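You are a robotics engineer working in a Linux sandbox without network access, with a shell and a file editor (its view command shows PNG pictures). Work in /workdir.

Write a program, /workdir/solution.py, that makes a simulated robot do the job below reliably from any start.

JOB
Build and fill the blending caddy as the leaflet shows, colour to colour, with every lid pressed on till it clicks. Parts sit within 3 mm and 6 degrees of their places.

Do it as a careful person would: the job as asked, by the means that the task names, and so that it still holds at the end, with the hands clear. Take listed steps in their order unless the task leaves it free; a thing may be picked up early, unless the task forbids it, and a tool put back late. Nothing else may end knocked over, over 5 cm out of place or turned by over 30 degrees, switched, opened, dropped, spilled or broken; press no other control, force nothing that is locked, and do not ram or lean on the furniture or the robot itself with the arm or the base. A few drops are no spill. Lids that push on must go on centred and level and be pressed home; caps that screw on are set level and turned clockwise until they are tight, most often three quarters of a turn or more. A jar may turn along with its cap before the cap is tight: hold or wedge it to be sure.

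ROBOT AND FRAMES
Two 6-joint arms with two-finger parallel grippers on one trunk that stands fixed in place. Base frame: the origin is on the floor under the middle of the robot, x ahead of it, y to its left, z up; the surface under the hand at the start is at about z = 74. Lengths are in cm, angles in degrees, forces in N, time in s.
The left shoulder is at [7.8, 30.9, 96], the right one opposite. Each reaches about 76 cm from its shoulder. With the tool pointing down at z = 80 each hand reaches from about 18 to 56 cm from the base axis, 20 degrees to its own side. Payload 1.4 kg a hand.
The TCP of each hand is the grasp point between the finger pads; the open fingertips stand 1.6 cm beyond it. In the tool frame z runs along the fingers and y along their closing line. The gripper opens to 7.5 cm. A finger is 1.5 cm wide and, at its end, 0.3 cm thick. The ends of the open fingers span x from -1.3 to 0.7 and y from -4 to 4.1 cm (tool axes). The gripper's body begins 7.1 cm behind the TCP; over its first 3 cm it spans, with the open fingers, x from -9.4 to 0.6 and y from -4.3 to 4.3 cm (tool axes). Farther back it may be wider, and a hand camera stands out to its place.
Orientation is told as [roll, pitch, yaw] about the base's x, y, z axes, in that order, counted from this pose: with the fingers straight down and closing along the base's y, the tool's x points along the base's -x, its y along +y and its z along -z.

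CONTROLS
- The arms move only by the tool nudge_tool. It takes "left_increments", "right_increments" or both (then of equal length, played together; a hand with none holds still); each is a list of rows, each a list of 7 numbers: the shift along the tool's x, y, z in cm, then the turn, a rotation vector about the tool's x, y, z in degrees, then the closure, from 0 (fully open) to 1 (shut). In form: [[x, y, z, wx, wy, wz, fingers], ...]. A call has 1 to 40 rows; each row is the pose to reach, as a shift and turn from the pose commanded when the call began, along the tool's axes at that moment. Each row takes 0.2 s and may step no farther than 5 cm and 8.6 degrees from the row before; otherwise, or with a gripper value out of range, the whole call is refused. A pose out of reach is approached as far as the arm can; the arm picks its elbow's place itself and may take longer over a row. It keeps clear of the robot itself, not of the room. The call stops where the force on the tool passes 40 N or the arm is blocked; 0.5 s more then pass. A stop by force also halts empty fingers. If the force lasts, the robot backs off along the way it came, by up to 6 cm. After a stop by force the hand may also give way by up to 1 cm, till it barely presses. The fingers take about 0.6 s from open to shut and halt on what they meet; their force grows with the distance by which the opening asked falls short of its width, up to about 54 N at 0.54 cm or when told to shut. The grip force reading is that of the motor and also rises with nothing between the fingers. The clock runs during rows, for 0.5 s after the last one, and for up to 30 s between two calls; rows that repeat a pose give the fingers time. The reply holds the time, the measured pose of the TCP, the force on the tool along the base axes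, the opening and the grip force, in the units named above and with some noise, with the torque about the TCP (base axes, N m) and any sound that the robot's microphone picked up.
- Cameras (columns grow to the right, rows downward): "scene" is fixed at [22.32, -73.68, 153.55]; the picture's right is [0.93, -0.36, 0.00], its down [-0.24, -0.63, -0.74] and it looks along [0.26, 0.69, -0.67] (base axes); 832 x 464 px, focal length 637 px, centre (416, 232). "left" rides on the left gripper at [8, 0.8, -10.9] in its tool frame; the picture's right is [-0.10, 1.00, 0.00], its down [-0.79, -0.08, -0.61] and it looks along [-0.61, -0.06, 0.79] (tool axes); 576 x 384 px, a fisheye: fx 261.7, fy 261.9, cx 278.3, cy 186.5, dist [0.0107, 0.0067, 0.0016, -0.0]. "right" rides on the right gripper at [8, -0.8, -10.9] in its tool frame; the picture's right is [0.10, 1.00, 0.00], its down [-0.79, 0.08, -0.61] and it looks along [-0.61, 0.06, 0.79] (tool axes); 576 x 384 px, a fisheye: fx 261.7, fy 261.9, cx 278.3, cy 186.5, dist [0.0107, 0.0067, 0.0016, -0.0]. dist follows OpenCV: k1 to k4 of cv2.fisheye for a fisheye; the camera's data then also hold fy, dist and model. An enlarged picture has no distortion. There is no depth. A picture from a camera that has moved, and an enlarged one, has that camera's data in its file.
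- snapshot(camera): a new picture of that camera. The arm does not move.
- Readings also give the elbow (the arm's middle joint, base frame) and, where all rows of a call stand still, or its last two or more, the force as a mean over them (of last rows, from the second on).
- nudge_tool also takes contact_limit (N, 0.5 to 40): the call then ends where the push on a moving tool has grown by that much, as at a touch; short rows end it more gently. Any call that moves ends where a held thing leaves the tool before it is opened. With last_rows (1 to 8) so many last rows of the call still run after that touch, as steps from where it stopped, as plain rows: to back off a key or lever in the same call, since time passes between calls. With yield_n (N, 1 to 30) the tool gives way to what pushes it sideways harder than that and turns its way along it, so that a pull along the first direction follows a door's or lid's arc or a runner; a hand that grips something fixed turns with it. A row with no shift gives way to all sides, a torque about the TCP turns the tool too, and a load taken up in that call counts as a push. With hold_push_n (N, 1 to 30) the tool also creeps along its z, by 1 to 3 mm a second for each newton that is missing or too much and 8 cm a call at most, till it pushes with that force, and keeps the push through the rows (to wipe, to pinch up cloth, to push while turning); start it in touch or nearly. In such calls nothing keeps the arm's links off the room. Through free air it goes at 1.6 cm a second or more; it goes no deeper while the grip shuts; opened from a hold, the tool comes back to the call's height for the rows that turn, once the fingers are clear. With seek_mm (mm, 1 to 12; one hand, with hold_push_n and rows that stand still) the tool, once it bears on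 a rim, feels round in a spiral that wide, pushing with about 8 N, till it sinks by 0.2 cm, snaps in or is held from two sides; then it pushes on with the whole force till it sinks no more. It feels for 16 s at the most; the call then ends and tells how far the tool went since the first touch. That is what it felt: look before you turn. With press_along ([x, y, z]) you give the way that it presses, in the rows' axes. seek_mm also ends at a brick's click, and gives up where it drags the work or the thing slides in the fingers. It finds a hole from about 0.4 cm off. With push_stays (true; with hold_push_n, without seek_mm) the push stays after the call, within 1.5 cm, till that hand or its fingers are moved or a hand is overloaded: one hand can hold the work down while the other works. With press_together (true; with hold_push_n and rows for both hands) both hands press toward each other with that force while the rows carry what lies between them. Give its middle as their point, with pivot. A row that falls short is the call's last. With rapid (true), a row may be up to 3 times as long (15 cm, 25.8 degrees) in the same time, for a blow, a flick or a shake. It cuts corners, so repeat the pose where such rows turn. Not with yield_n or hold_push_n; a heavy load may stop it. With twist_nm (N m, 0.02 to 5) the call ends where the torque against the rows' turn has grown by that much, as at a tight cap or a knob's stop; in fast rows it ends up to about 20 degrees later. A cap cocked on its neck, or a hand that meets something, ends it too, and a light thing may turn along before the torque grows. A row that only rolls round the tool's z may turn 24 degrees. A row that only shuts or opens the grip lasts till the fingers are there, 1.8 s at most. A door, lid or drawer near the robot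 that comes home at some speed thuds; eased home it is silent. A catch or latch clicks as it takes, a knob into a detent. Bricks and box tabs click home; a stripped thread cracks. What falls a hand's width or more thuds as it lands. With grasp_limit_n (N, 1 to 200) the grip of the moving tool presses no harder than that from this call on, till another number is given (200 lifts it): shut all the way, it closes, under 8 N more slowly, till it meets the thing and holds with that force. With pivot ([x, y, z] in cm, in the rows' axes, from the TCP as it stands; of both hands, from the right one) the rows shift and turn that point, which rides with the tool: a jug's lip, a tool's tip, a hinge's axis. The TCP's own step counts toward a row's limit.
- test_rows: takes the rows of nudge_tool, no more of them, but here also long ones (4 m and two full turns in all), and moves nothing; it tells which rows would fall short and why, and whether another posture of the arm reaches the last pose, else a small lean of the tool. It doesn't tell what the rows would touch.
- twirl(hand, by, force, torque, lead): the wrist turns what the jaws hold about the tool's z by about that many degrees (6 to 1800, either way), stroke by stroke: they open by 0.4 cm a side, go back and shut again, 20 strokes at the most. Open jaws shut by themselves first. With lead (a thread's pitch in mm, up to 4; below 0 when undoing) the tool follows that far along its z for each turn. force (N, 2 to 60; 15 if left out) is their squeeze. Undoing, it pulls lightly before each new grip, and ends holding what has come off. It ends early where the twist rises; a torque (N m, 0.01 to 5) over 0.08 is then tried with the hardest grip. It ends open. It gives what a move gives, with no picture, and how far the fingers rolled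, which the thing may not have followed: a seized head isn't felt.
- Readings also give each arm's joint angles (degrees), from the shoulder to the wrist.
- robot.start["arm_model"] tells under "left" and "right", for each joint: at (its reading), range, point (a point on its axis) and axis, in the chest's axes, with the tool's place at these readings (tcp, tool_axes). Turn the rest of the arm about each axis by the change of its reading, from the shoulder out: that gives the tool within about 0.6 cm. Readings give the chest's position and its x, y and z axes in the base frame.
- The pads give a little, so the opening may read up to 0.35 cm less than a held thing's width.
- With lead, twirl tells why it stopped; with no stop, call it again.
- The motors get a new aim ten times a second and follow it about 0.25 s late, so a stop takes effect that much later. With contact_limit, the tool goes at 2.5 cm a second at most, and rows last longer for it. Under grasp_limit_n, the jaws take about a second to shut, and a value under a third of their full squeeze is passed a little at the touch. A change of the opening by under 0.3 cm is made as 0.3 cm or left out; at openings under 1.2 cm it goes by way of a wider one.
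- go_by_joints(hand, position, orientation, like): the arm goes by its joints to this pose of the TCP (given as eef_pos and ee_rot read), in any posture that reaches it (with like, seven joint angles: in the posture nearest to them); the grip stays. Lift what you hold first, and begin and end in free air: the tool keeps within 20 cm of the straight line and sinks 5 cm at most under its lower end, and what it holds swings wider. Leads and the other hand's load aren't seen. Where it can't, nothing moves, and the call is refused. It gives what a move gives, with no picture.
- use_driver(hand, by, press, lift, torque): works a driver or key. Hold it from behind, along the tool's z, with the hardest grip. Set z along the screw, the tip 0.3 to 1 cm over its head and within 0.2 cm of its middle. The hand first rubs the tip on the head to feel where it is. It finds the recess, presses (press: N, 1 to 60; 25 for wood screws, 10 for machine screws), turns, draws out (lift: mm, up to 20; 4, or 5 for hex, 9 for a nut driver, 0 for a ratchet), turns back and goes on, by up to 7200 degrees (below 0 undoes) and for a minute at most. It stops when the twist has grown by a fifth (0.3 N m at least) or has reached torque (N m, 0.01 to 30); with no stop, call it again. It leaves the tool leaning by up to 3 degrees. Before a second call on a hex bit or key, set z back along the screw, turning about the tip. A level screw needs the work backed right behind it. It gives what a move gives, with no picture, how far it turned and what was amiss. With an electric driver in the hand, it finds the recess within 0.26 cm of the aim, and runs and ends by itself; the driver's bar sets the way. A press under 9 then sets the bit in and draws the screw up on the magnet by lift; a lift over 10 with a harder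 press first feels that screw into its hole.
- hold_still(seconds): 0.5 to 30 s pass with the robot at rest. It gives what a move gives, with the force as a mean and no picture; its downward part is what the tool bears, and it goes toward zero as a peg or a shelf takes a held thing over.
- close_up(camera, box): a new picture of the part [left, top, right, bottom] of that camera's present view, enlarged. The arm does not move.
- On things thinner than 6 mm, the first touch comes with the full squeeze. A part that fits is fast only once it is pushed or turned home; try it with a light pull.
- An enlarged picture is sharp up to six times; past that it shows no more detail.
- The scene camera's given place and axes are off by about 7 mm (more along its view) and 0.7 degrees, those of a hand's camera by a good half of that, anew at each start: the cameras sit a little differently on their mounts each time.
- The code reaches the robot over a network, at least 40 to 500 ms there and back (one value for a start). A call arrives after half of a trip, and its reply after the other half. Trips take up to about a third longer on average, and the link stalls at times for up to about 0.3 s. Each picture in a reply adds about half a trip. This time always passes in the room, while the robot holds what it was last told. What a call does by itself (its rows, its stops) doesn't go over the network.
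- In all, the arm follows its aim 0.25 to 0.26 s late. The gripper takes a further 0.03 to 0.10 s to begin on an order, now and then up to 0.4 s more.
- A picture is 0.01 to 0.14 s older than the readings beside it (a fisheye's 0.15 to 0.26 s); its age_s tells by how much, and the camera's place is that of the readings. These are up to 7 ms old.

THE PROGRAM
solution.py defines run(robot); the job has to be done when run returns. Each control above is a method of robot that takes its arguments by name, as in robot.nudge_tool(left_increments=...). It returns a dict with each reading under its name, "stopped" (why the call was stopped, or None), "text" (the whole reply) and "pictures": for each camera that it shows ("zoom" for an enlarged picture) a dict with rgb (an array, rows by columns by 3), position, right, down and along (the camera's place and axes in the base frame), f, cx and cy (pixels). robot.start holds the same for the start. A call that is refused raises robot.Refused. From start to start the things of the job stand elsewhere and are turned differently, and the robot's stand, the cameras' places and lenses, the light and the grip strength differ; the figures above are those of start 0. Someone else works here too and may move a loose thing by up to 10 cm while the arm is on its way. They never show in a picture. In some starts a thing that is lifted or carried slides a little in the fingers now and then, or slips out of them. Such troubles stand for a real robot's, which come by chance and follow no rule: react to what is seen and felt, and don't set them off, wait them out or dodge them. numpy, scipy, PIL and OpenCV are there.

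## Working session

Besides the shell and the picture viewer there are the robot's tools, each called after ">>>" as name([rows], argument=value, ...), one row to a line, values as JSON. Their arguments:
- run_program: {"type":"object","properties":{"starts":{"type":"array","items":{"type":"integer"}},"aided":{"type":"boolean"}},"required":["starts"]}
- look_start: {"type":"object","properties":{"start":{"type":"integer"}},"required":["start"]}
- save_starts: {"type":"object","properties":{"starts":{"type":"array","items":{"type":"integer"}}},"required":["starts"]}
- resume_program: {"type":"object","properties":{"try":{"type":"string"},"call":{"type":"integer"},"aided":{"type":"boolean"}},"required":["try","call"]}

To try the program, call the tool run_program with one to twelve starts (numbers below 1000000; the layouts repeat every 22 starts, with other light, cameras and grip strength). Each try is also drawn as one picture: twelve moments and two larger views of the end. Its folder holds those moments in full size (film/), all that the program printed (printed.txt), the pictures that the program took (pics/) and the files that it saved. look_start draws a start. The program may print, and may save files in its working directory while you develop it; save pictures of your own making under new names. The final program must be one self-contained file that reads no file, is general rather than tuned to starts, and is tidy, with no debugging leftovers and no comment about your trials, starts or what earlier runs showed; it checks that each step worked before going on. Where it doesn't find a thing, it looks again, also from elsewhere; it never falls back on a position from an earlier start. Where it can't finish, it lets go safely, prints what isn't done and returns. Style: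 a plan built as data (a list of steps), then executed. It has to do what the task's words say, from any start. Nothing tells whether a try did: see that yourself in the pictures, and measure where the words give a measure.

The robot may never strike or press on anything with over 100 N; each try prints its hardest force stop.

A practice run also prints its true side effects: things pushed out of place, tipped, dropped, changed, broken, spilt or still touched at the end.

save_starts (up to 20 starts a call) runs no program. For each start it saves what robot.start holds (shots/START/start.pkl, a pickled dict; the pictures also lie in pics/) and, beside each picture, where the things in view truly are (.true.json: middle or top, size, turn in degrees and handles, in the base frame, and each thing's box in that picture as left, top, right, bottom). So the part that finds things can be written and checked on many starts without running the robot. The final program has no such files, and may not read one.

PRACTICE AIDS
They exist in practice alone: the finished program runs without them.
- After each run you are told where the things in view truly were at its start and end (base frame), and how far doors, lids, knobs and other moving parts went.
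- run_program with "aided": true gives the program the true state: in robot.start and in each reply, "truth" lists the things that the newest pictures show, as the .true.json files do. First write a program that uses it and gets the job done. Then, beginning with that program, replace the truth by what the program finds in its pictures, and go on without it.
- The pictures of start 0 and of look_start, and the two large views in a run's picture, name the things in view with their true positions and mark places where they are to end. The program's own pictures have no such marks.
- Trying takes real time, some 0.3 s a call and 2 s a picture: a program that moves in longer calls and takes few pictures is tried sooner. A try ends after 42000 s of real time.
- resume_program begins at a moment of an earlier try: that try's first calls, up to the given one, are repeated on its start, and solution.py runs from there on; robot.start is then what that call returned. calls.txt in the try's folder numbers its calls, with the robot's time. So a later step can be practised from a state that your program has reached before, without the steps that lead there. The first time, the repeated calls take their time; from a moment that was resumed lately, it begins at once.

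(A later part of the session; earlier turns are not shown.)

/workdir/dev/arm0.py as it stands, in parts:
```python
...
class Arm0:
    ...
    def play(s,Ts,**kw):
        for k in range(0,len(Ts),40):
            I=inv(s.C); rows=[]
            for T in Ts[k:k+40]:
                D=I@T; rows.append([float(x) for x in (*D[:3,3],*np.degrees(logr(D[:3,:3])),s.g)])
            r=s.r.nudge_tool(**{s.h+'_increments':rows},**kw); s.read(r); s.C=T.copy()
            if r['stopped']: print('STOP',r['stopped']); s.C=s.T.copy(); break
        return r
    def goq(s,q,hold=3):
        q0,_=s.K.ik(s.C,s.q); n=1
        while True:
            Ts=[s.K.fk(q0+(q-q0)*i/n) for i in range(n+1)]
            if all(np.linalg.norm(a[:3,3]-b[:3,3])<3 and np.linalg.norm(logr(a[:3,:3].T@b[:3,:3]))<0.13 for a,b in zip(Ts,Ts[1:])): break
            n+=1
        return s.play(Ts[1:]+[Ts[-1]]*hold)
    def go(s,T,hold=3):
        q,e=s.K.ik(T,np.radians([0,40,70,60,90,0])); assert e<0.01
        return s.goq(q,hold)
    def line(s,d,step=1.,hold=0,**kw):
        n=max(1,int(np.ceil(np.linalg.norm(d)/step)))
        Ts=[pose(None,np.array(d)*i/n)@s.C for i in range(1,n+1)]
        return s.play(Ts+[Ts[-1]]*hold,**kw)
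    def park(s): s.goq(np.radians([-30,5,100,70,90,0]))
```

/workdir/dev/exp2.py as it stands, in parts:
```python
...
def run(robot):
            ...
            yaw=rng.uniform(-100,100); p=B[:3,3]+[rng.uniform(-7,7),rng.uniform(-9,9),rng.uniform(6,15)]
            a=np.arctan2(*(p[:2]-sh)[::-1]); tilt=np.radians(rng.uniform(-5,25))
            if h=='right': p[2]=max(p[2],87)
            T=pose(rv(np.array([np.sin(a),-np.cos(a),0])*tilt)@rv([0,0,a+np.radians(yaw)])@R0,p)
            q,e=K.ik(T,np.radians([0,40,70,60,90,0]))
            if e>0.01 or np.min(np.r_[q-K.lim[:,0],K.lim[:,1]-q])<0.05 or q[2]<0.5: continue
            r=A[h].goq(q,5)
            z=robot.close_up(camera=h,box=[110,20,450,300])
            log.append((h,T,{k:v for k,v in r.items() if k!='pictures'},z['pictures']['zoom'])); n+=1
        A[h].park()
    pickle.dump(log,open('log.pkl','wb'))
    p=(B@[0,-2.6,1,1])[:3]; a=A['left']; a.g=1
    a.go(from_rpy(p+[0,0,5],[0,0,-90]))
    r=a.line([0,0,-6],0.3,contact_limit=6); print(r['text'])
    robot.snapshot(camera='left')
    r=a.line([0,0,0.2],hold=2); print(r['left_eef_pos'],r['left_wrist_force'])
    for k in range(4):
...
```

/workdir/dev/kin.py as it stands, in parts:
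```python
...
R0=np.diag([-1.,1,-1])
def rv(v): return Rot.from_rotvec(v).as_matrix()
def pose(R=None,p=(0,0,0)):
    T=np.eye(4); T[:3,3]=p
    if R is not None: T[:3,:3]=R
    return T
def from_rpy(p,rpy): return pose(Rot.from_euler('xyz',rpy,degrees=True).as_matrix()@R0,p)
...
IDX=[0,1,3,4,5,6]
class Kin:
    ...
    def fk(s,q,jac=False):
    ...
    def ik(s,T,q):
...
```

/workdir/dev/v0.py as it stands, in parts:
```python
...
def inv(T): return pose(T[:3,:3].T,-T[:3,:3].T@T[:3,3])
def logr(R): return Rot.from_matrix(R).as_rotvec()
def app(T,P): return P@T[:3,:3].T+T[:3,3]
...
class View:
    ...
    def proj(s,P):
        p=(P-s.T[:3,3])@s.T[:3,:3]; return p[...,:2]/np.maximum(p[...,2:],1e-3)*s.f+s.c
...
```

```bash
cd /workdir/dev; cat > c2.py <<'EOF'
from v0 import *
from scipy.optimize import least_squares
np.set_printoptions(precision=2,suppress=True,linewidth=180)
res=pickle.load(open('c1.pkl','rb')); st=pickle.load(open('../shots/5/start.pkl','rb')); log=pickle.load(open('/workdir/runs/007_start5/log.pkl','rb'))
for h in('right','left'):
    K=Kin(st['arm_model'][h]); D=[]; qp=np.radians([-30,5,100,70,90,0])
    for (hh,r,T0,Tc,obs,q,f,c),l in zip(res,log):
        if hh!=h: continue
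        Tt=from_rpy(r[h+'_eef_pos'],r[h+'_ee_rot']); qq=np.radians(np.array(r[h+'_joint angles'])[IDX]); sg=np.sign(qq-qp); qp=qq
        if q<0.9: continue
        F,J,P,A=K.fk(qq,True)
        com=[(P[1]+P[2])/2,(P[2]+P[3])/2,(P[3]+P[4])/2,P[5],app(F,np.array([-4.4,0,-9]))]; ms=[1.4,1.0,.45,.4,.7]
        tq=np.array([sum(m*9.81*np.cross(c-P[j],[0,0,-1])@A[j] for k,(m,c) in enumerate(zip(ms,com)) if k+1>=j)/100 for j in range(6)])
        D.append((qq,Tt,T0,Tc,tq,sg,P,A))
    print(h,'mount spread',np.std([(inv(d[1])@d[2])[:3,3] for d in D],0),np.mean([(inv(d[1])@d[2])[:3,3] for d in D],0),'fk',np.std([K.fk(d[0])[:3,3]-d[1][:3,3] for d in D],0))
    for use in ('o','og','ogb','ogbs','ogbst','ogbstp'):
        def f(x,pr=True):
            out=[]
            for qq,Tt,T0,Tc,tq,sg,P,A in D:
                dq=x[:6]+('g' in use)*x[18:24]*tq+('b' in use)*x[24:30]*sg+('s' in use)*x[30:36]*(qq-np.radians([0,40,70,60,90,0]))+('t' in use)*x[36:42]*np.tanh(tq/0.1)
                dq=np.radians(dq)
                T=K.fk(qq+dq)@inv(K.fk(qq))@T0@pose(rv(np.radians(x[9:12])),x[6:9])
                T=pose(None,x[12:15]+[40,11,76])@pose(rv(np.radians(x[15:18]*[('p' in use),('p' in use),1])),[0,0,0])@pose(None,[-40,-11,-76])@T
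                E=inv(Tc)@T; tcp=np.array([0,0,14.])
                out.append(np.r_[(app(E,tcp)-tcp)*10,np.degrees(logr(E[:3,:3]))*5])
            out=np.array(out)
            return np.r_[out.ravel(),x*np.r_[[.2]*6,[1.5]*3,[1.5]*3,[5]*3,[1]*3,[.5]*24]] if pr else out/[1,1,1,5,5,5]
        x=least_squares(f,np.zeros(42)).x
        print(use,'rms mm/deg',f(x,False).std(0),'\n   off',x[:6],'mount',x[6:12],'base',x[12:18],'\n   g',x[18:24],'b',x[24:30],'s',x[30:36],'t',x[36:42])
EOF
python3 c2.py
```

```text
right mount spread [0.04 0.07 0.02] [  7.96  -0.79 -10.89] fk [0.03 0.03 0.03]
o rms mm/deg [0.88 1.   0.67 0.16 0.19 0.15] 
   off [ 1.05 -0.04  0.29 -2.59  0.55 -0.96] mount [-0.17 -0.35 -0.25  0.2   0.11  0.09] base [-0.57 -0.63 -0.16  0.    0.   -0.67] 
   g [0. 0. 0. 0. 0. 0.] b [0. 0. 0. 0. 0. 0.] s [0. 0. 0. 0. 0. 0.] t [0. 0. 0. 0. 0. 0.]
og rms mm/deg [0.85 0.93 0.65 0.13 0.17 0.15] 
   off [ 1.06 -2.56  0.1  -2.24  0.56 -0.93] mount [-0.17 -0.7   0.23  0.18  0.09  0.09] base [-0.47 -0.51 -0.25 -0.    0.   -0.64] 
   g [ 0.    0.11  0.15  0.49 -0.2   0.01] b [0. 0. 0. 0. 0. 0.] s [0. 0. 0. 0. 0. 0.] t [0. 0. 0. 0. 0. 0.]
ogb rms mm/deg [0.74 0.67 0.6  0.1  0.14 0.11] 
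   off [ 1.06 -2.45  0.36 -2.23  0.56 -0.91] mount [-0.18 -0.66  0.19  0.26  0.08  0.1 ] base [-0.54 -0.59 -0.22 -0.    0.   -0.61] 
   g [-0.    0.13  0.03  0.52  0.11  0.01] b [-0.06 -0.04  0.05 -0.   -0.08 -0.07] s [0. 0. 0. 0. 0. 0.] t [0. 0. 0. 0. 0. 0.]
ogbs rms mm/deg [0.73 0.71 0.59 0.11 0.14 0.11] 
   off [ 0.72 -0.94 -0.49 -2.31  0.56 -0.92] mount [-0.18 -0.71  0.23  0.27  0.08  0.1 ] base [-0.45 -0.49 -0.2  -0.   -0.   -0.62] 
   g [ 0.   -0.05  0.3   0.1   0.01  0.01] b [-0.08 -0.04  0.05 -0.01 -0.09 -0.04] s [ 0.4   0.67 -0.48 -0.51 -0.03 -0.03] t [0. 0. 0. 0. 0. 0.]
ogbst rms mm/deg [0.73 0.71 0.58 0.11 0.14 0.11] 
   off [ 0.72 -0.81 -0.44 -2.37  0.56 -0.92] mount [-0.18 -0.71  0.23  0.27  0.08  0.1 ] base [-0.45 -0.49 -0.2  -0.   -0.   -0.62] 
   g [ 0.   -0.05  0.3   0.08  0.    0.01] b [-0.08 -0.04  0.05 -0.01 -0.09 -0.05] s [ 0.39  0.67 -0.48 -0.49 -0.01 -0.03] t [ 0.   -0.13 -0.07  0.07  0.    0.11]
ogbstp rms mm/deg [0.62 0.56 0.42 0.08 0.1  0.09] 
   off [ 0.23 -1.82  1.16 -1.48 -0.14 -0.84] mount [-0.19 -0.56  0.05  0.19  0.05  0.09] base [-0.21 -0.22 -0.03  0.26 -1.12 -0.38] 
   g [ 0.    0.14 -0.19  0.34 -0.01  0.01] b [-0.09 -0.03  0.03 -0.03 -0.06 -0.04] s [ 0.54 -0.17 -0.22 -0.32  0.   -0.08] t [ 0.   -0.29  0.19  0.04 -0.1   0.05]
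left mount spread [0.02 0.03 0.02] [  8.03   0.77 -10.92] fk [0.02 0.02 0.03]
o rms mm/deg [0.6  0.52 0.49 0.17 0.18 0.13] 
   off [-0.35 -0.01  0.31  0.15  0.05  0.45] mount [-0.25  0.28  0.13  0.08  0.17  0.2 ] base [ 0.14 -0.06 -0.15  0.    0.   -0.26] 
   g [0. 0. 0. 0. 0. 0.] b [0. 0. 0. 0. 0. 0.] s [0. 0. 0. 0. 0. 0.] t [0. 0. 0. 0. 0. 0.]
og rms mm/deg [0.54 0.52 0.49 0.16 0.15 0.12] 
   off [-0.37 -1.22  0.46  0.3   0.04  0.46] mount [-0.26  0.09  0.41  0.06  0.18  0.2 ] base [ 0.24 -0.12 -0.09 -0.   -0.   -0.28] 
   g [-0.    0.07  0.02  0.56  0.8   0.01] b [0. 0. 0. 0. 0. 0.] s [0. 0. 0. 0. 0. 0.] t [0. 0. 0. 0. 0. 0.]
ogb rms mm/deg [0.48 0.4  0.42 0.16 0.11 0.09] 
   off [-0.36 -1.21  0.26  0.39  0.05  0.46] mount [-0.26  0.1   0.41  0.08  0.18  0.2 ] base [ 0.2  -0.09 -0.11 -0.   -0.   -0.28] 
   g [0.   0.07 0.04 0.49 0.52 0.  ] b [-0.07 -0.03  0.01 -0.02 -0.05 -0.07] s [0. 0. 0. 0. 0. 0.] t [0. 0. 0. 0. 0. 0.]
ogbs rms mm/deg [0.47 0.39 0.42 0.16 0.11 0.09] 
   off [-0.35 -0.68  0.33  0.32  0.05  0.46] mount [-0.26  0.11  0.4   0.09  0.18  0.19] base [ 0.19 -0.09 -0.08 -0.    0.   -0.28] 
   g [-0.    0.03  0.02  0.74  0.35  0.  ] b [-0.07 -0.03  0.   -0.03 -0.05 -0.08] s [-0.02  0.32  0.06  0.36 -0.52  0.02] t [0. 0. 0. 0. 0. 0.]
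ogbst rms mm/deg [0.45 0.38 0.4  0.16 0.1  0.1 ] 
   off [-0.35 -0.62  0.    0.24  0.06  0.45] mount [-0.27  0.1   0.41  0.09  0.16  0.18] base [ 0.18 -0.08 -0.07 -0.    0.   -0.27] 
   g [ 0.    0.03  0.07  0.35 -0.    0.  ] b [-0.07 -0.03 -0.   -0.03 -0.04 -0.08] s [-0.04  0.31  0.13  0.2   0.04  0.02] t [ 0.   -0.1   0.    0.23  0.21  0.02]
ogbstp rms mm/deg [0.43 0.29 0.34 0.12 0.11 0.08] 
   off [-0.53 -0.86 -0.    0.75 -0.21  0.48] mount [-0.26  0.19  0.3   0.02  0.17  0.19] base [ 0.28 -0.13  0.02 -0.02 -0.69 -0.4 ] 
   g [ 0.    0.14 -0.06  0.39 -0.    0.  ] b [-0.07 -0.04 -0.01 -0.03 -0.05 -0.08] s [-0.01 -0.5   0.16  0.29  0.04  0.01] t [-0.   -0.14 -0.    0.23  0.15  0.  ]
```

```bash
cd /workdir/dev; cat > top.py <<'EOF'
from v0 import *
ims=[]
for s in range(20):
    d=pickle.load(open(f'../shots/{s}/start.pkl','rb')); v=View(d['pictures']['scene']); k=4
    uu,vv=np.meshgrid(np.arange(110*k),np.arange(70*k))
    P=np.stack([80-vv/k,60-uu/k,74+0*uu],-1); uv=v.proj(P).astype('f4')
    im=cv2.remap(v.rgb,uv[...,0],uv[...,1],cv2.INTER_LINEAR)
    for x in range(20,80,10): cv2.line(im,(0,(80-x)*k),(110*k,(80-x)*k),(0,0,255) if x==30 else (120,120,255),1)
    cv2.line(im,(60*k,0),(60*k,70*k),(120,120,255),1)
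    cv2.putText(im,str(s),(5,25),0,0.8,(255,0,0),2); ims.append(im)
cv2.imwrite('t.png',np.vstack([np.hstack(ims[i:i+4]) for i in range(0,20,4)])[:,:,::-1])
EOF
python3 top.py
```

```text
(no output)
```

View /workdir/dev/t.png

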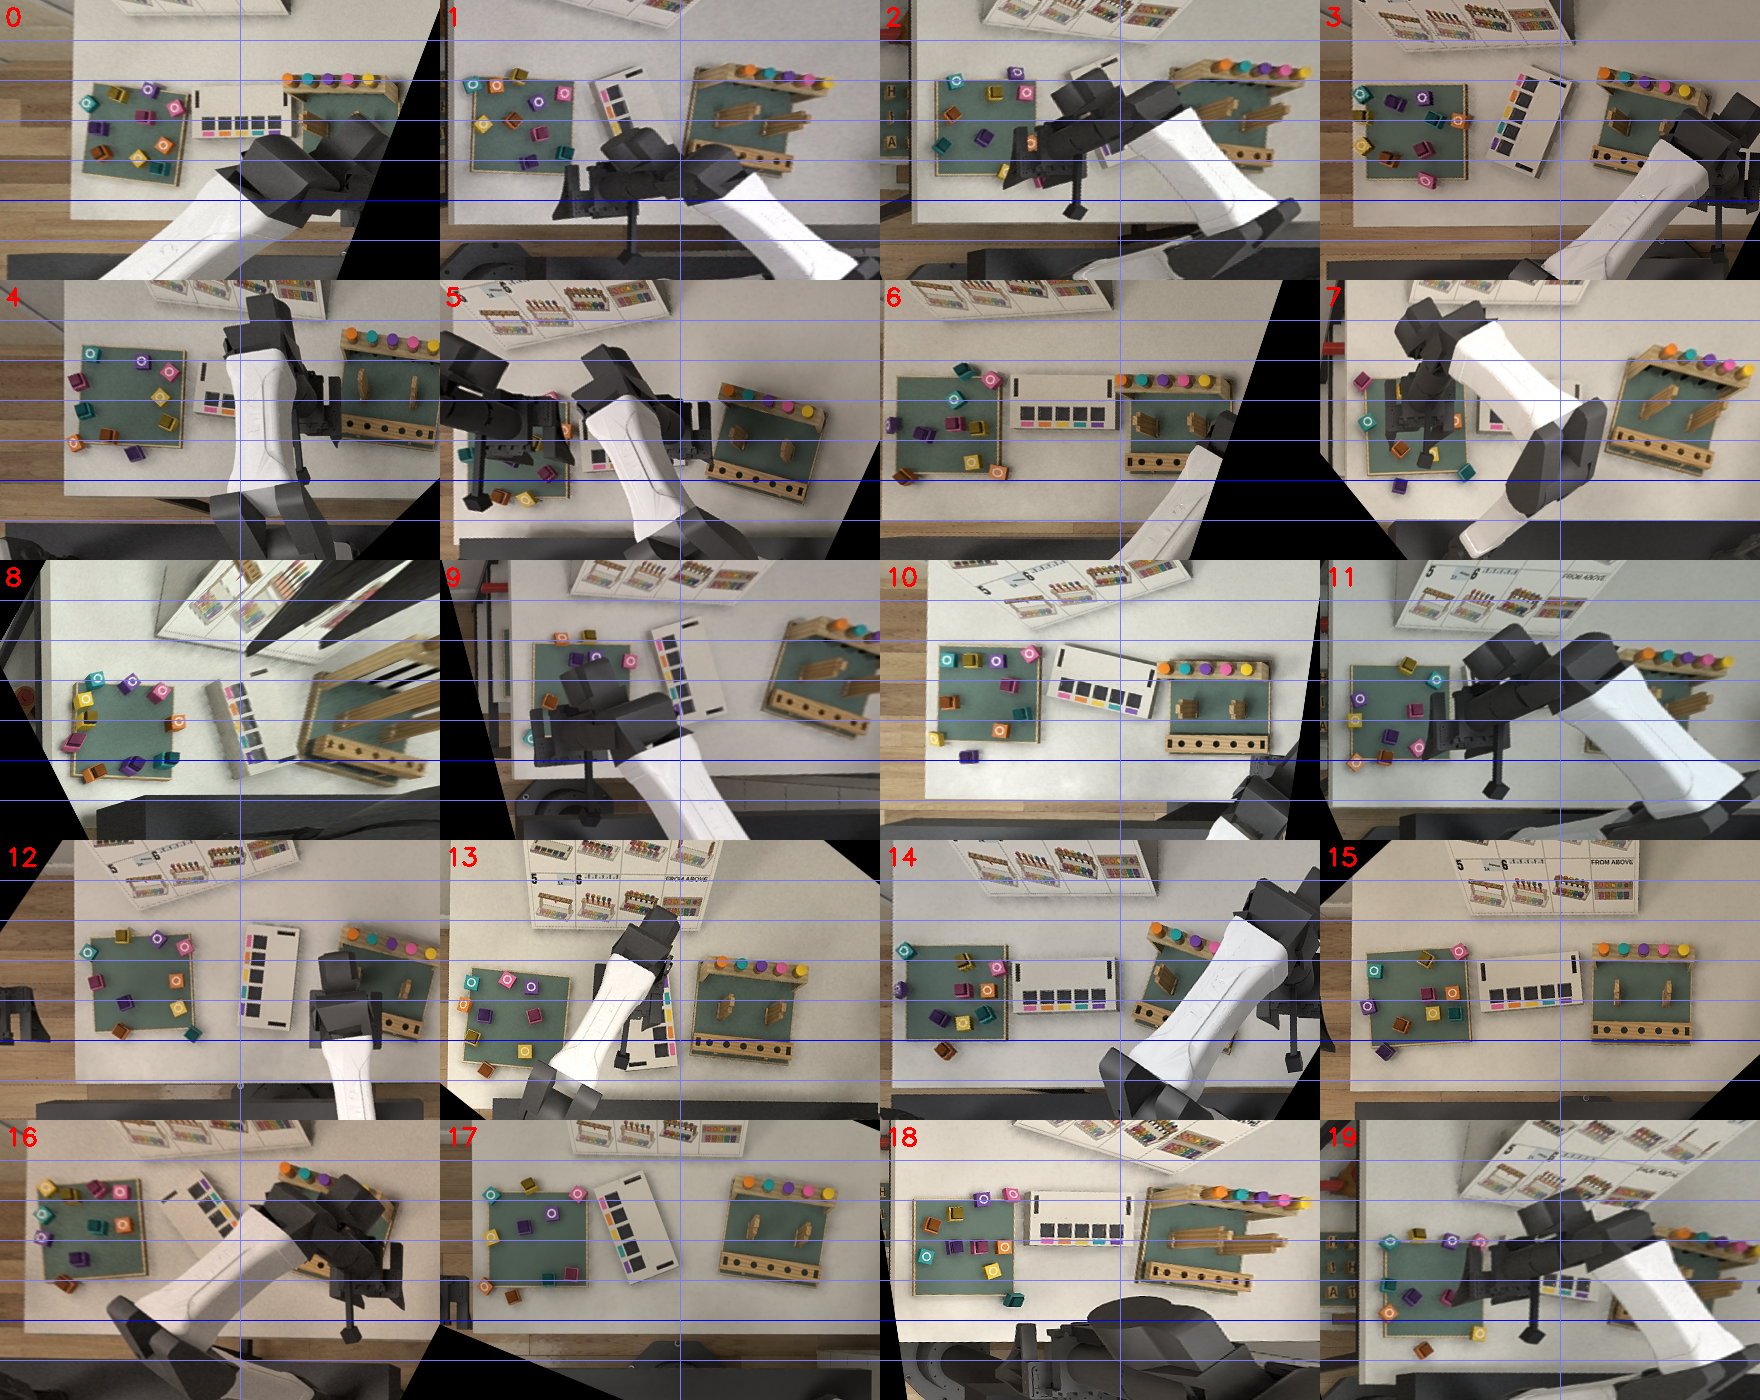

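```bash
cd /workdir; cat > dev/exp3.py <<'EOF'

import pickle, time, os
CAM={'left':np.array([8,.8,-10.9]),'right':np.array([8,-.8,-10.9])}
def run(robot):
    log=[]
    A={h:Arm0(robot,h) for h in('left','right')}
    things=robot.start['truth']
    def get(n): return [t for t in things if t['name']==n][0]
    base=get('caddy base')
    B=pose(rv([0,0,np.radians(base['yaw'])]),base['centre'])
    rng=np.random.default_rng(0)
    for a in A.values(): a.park()
    for h,names in (('right',['wooden upright','tool rail','purple mini blender']),('left',['pink ink cube','yellow ink cube','orange lid'])):
        sh=np.array([6,30 if h=='left' else -30]); K=A[h].K; a=A[h]
        a.go(from_rpy([30,0,92],[0,-10,30 if h=='right' else -30]))
        a.go(from_rpy([27,0,80],[0,0,75 if h=='right' else -75]))
        for g in (0,0.3,0.56,0.85,1):
            a.g=g; r=a.play([a.C]*6)
            for box in ([130,100,430,384],[200,120,360,280]):
                z=robot.close_up(camera=h,box=box)
                log.append((h,'finger',{k:v for k,v in r.items() if k!='pictures'},z['pictures']['zoom']))
        a.g=0; a.line([0,0,12])
        for name in names:
          t=get(name); n=0
          while n<8:
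            yaw=rng.uniform(-110,110); p=np.array(t['centre'],float)
            b=np.arctan2(*(p[:2]-sh)[::-1]); tilt=np.radians(rng.uniform(-20,25))
            T=pose(rv(np.array([np.sin(b),-np.cos(b),0])*tilt)@rv([0,0,b+np.radians(yaw)])@R0,p)
            dist=rng.uniform(16,19)+(6 if h=='right' else 0)
            T=T@pose(None,-(CAM[h]+dist*np.array([-0.3,0,0.95])))
            q,e=K.ik(T,np.radians([0,40,70,60,90,0]))
            if e>0.01 or np.min(np.r_[q-K.lim[:,0],K.lim[:,1]-q])<0.05 or q[2]<0.4 or T[2,3]<(87 if h=='right' else 80.5): continue
            r=a.goq(q,5)
            w=140 if 'rail' in name else 75 if h=='right' else 55
            z=robot.close_up(camera=h,box=[278-w,max(0,96-w),278+w,96+w])
            log.append((h,t,{k:v for k,v in r.items() if k!='pictures'},z['pictures']['zoom'])); n+=1
        a.park()
    pickle.dump(log,open('log.pkl','wb'))
    p=(B@[0,-2.9,1,1])[:3]; a=A['left']; a.g=0
    a.go(from_rpy(p+[0,0,5],[0,0,base['yaw']+90]))
    r=a.line([0,0,-6],0.3,contact_limit=6); print(r['left_eef_pos'])
    r=a.line([0,0,0.1],hold=2); a.g=1; r=a.play([a.C]*6); print(r['left_eef_pos'],r['left_finger_gap'],r['left_grasp_force'])
    robot.snapshot(camera='left')
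    for k in range(4):
        r=a.line([-3,0,0],0.5); print(r['left_eef_pos'],r['left_ee_rot'],r['left_wrist_force'],r['left_finger_gap'],r['stopped'])
    for k in range(4):
        r=a.play([a.C@pose(rv([0,0,np.radians(2*i)])) for i in range(1,7)]); print(r['left_eef_pos'],r['left_ee_rot'],r['left_wrist_force'],r['left_wrist_torque'],r['left_finger_gap'],r['stopped'])
    robot.snapshot(camera='left')
    a.g=0; a.play([a.C]*5)
    r=a.line([0,0,8]); a.park()
    robot.snapshot(camera='scene')
EOF
cat dev/kin.py dev/arm0.py dev/exp3.py > solution.py
```

```text
(no output)
```

>>> run_program(starts=[5], aided=true)

```text
start 5: the program ran to its end; ended at 325 s after 154 calls; force stops 0; side effects: none; picture: runs/008_start5/film.png
truly, at the start (base frame, cm): caddy base middle [39.7, 11.2, 75.0], turned -86.0 degrees; pink ink cube middle [31.9, 32.1, 75.9], turned -50.0 degrees; pink mini blender middle [45.8, -28.2, 80.0], turned -105.0 degrees; orange ink cube middle [26.3, 43.6, 75.9], turned 69.0 degrees; orange mini blender middle [49.4, -14.9, 80.0], turned -105.0 degrees; yellow ink cube middle [39.6, 35.1, 75.9], turned 71.0 degrees; yellow mini blender middle [44.6, -32.7, 80.0], turned -105.0 degrees; teal ink cube middle [36.6, 51.5, 75.9], turned 101.0 degrees; teal mini blender middle [48.2, -19.3, 80.0], turned -105.0 degrees; purple ink cube middle [35.6, 40.8, 75.9], turned 63.0 degrees; purple mini blender middle [47.0, -23.8, 80.0], turned -105.0 degrees; wooden upright middle [39.9, -15.6, 79.3], turned -105.0 degrees; wooden upright middle [36.8, -27.2, 79.3], turned -105.0 degrees; tool rail middle [30.3, -19.2, 76.2], turned -105.0 degrees; pink lid middle [50.3, 31.6, 75.4], turned -147.0 degrees; orange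 lid middle [42.5, 27.9, 75.4], turned 84.0 degrees
truly, at the end (base frame, cm): caddy base middle [32.6, 9.9, 75.0], turned -101.0 degrees; pink ink cube middle [31.9, 32.1, 75.9], turned -50.0 degrees; pink mini blender middle [45.8, -28.2, 80.0], turned -105.0 degrees; orange ink cube middle [26.3, 43.6, 75.9], turned 69.0 degrees; orange mini blender middle [49.4, -14.9, 80.0], turned -105.0 degrees; yellow ink cube middle [39.6, 35.1, 75.9], turned 71.0 degrees; yellow mini blender middle [44.6, -32.7, 80.0], turned -105.0 degrees; teal ink cube middle [36.6, 51.5, 75.9], turned 101.0 degrees; teal mini blender middle [48.2, -19.3, 80.0], turned -105.0 degrees; purple ink cube middle [35.6, 40.8, 75.9], turned 63.0 degrees; purple mini blender middle [47.0, -23.8, 80.0], turned -105.0 degrees; wooden upright middle [39.9, -15.6, 79.3], turned -105.0 degrees; wooden upright middle [36.8, -27.2, 79.3], turned -105.0 degrees; tool rail middle [30.3, -19.2, 76.2], turned -105.0 degrees; pink lid middle [50.3, 31.6, 75.4], turned -147.0 degrees; orange lid middle [42.5, 27.9, 75.4], turned 84.0 degrees
STOP stopped in row 17 (left hand): the force on the tool changed by as much as was asked; the commanded pose now lies on the row's line, as far along as the tool got
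[36.72, 10.98, 77.01]
[36.87, 10.83, 77.07] 4.95 57.3
[36.35, 10.66, 77.07] [-0.4, -5.7, 3.2] [9.1, -1.5, 3.1] 4.95 None
[35.0, 10.57, 76.98] [-0.5, -9.9, 2.5] [12.3, 1.2, 6.1] 4.95 None
[32.83, 10.39, 77.01] [-0.7, -12.0, 2.2] [11.1, 0.2, 6.0] 4.95 None
[30.38, 10.11, 77.02] [-1.0, -13.7, 2.1] [12.7, -1.4, 2.4] 4.95 None
[29.65, 9.84, 77.03] [0.0, -12.1, -0.3] [9.5, 3.9, 9.3] [-0.5, -0.14, 1.04] 4.95 None
[29.03, 9.84, 77.07] [2.2, -10.7, -10.9] [9.1, 5.4, 15.9] [-0.59, -0.14, 1.35] 5.11 None
STOP stopped in row 6 (left hand): the held thing left the tool; the commanded pose is now the measured one
[28.4, 7.97, 77.21] [-1.0, -10.4, -25.3] [2.0, -0.5, 4.6] [0.08, -0.02, 0.78] 1.21 stopped in row 6 (left hand): the held thing left the tool; the commanded pose is now the measured one
[28.25, 8.02, 77.21] [1.0, -10.3, -31.3] [3.3, -0.3, 8.4] [-0.02, 0.29, 1.45] 1.25 None
```

```bash
cd /workdir/dev; cat > s3.py <<'EOF'
from v0 import *
log=pickle.load(open('../runs/008_start5/log.pkl','rb'))
for i,l in enumerate(log):
    if l[1]=='finger': print(i,l[0],l[2][l[0]+'_finger_gap'],l[3]['f'],l[3]['cx'],l[3]['cy'])
def g(i,gam=0.55):
    im=(255*(log[i][3]['rgb'][:,:,::-1]/255.)**gam).astype('u1').copy(); cv2.putText(im,str(i),(5,20),0,.7,(0,0,255),2); return im
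cv2.imwrite('t.png',np.vstack([np.hstack([g(i) for i in r]) for r in ([34,38,42],[39,41,7])]))
cv2.imwrite('t2.png',np.vstack([np.hstack([g(i,1) for i in r]) for r in ([10,11,18],[26,27,44],[45,53,60])]))
EOF
python3 s3.py
```

```text
0 right 7.49 352.9 283.5 165.9
1 right 7.49 875.0 281.3 236.7
2 right 5.3 352.9 283.5 165.9
3 right 5.3 875.0 281.3 236.7
4 right 3.31 352.9 283.5 165.9
5 right 3.31 875.0 281.3 236.7
6 right 1.09 352.9 283.5 165.9
7 right 1.09 875.0 281.3 236.7
8 right 0.0 352.9 283.5 165.9
9 right 0.0 875.0 281.3 236.7
34 left 7.49 352.9 283.5 165.9
35 left 7.49 875.0 281.3 236.7
36 left 5.3 352.9 283.5 165.9
37 left 5.3 875.0 281.3 236.7
38 left 3.31 352.9 283.5 165.9
39 left 3.31 875.0 281.3 236.7
40 left 1.09 352.9 283.5 165.9
41 left 1.09 875.0 281.3 236.7
42 left 0.0 352.9 283.5 165.9
43 left 0.0 875.0 281.3 236.7
```

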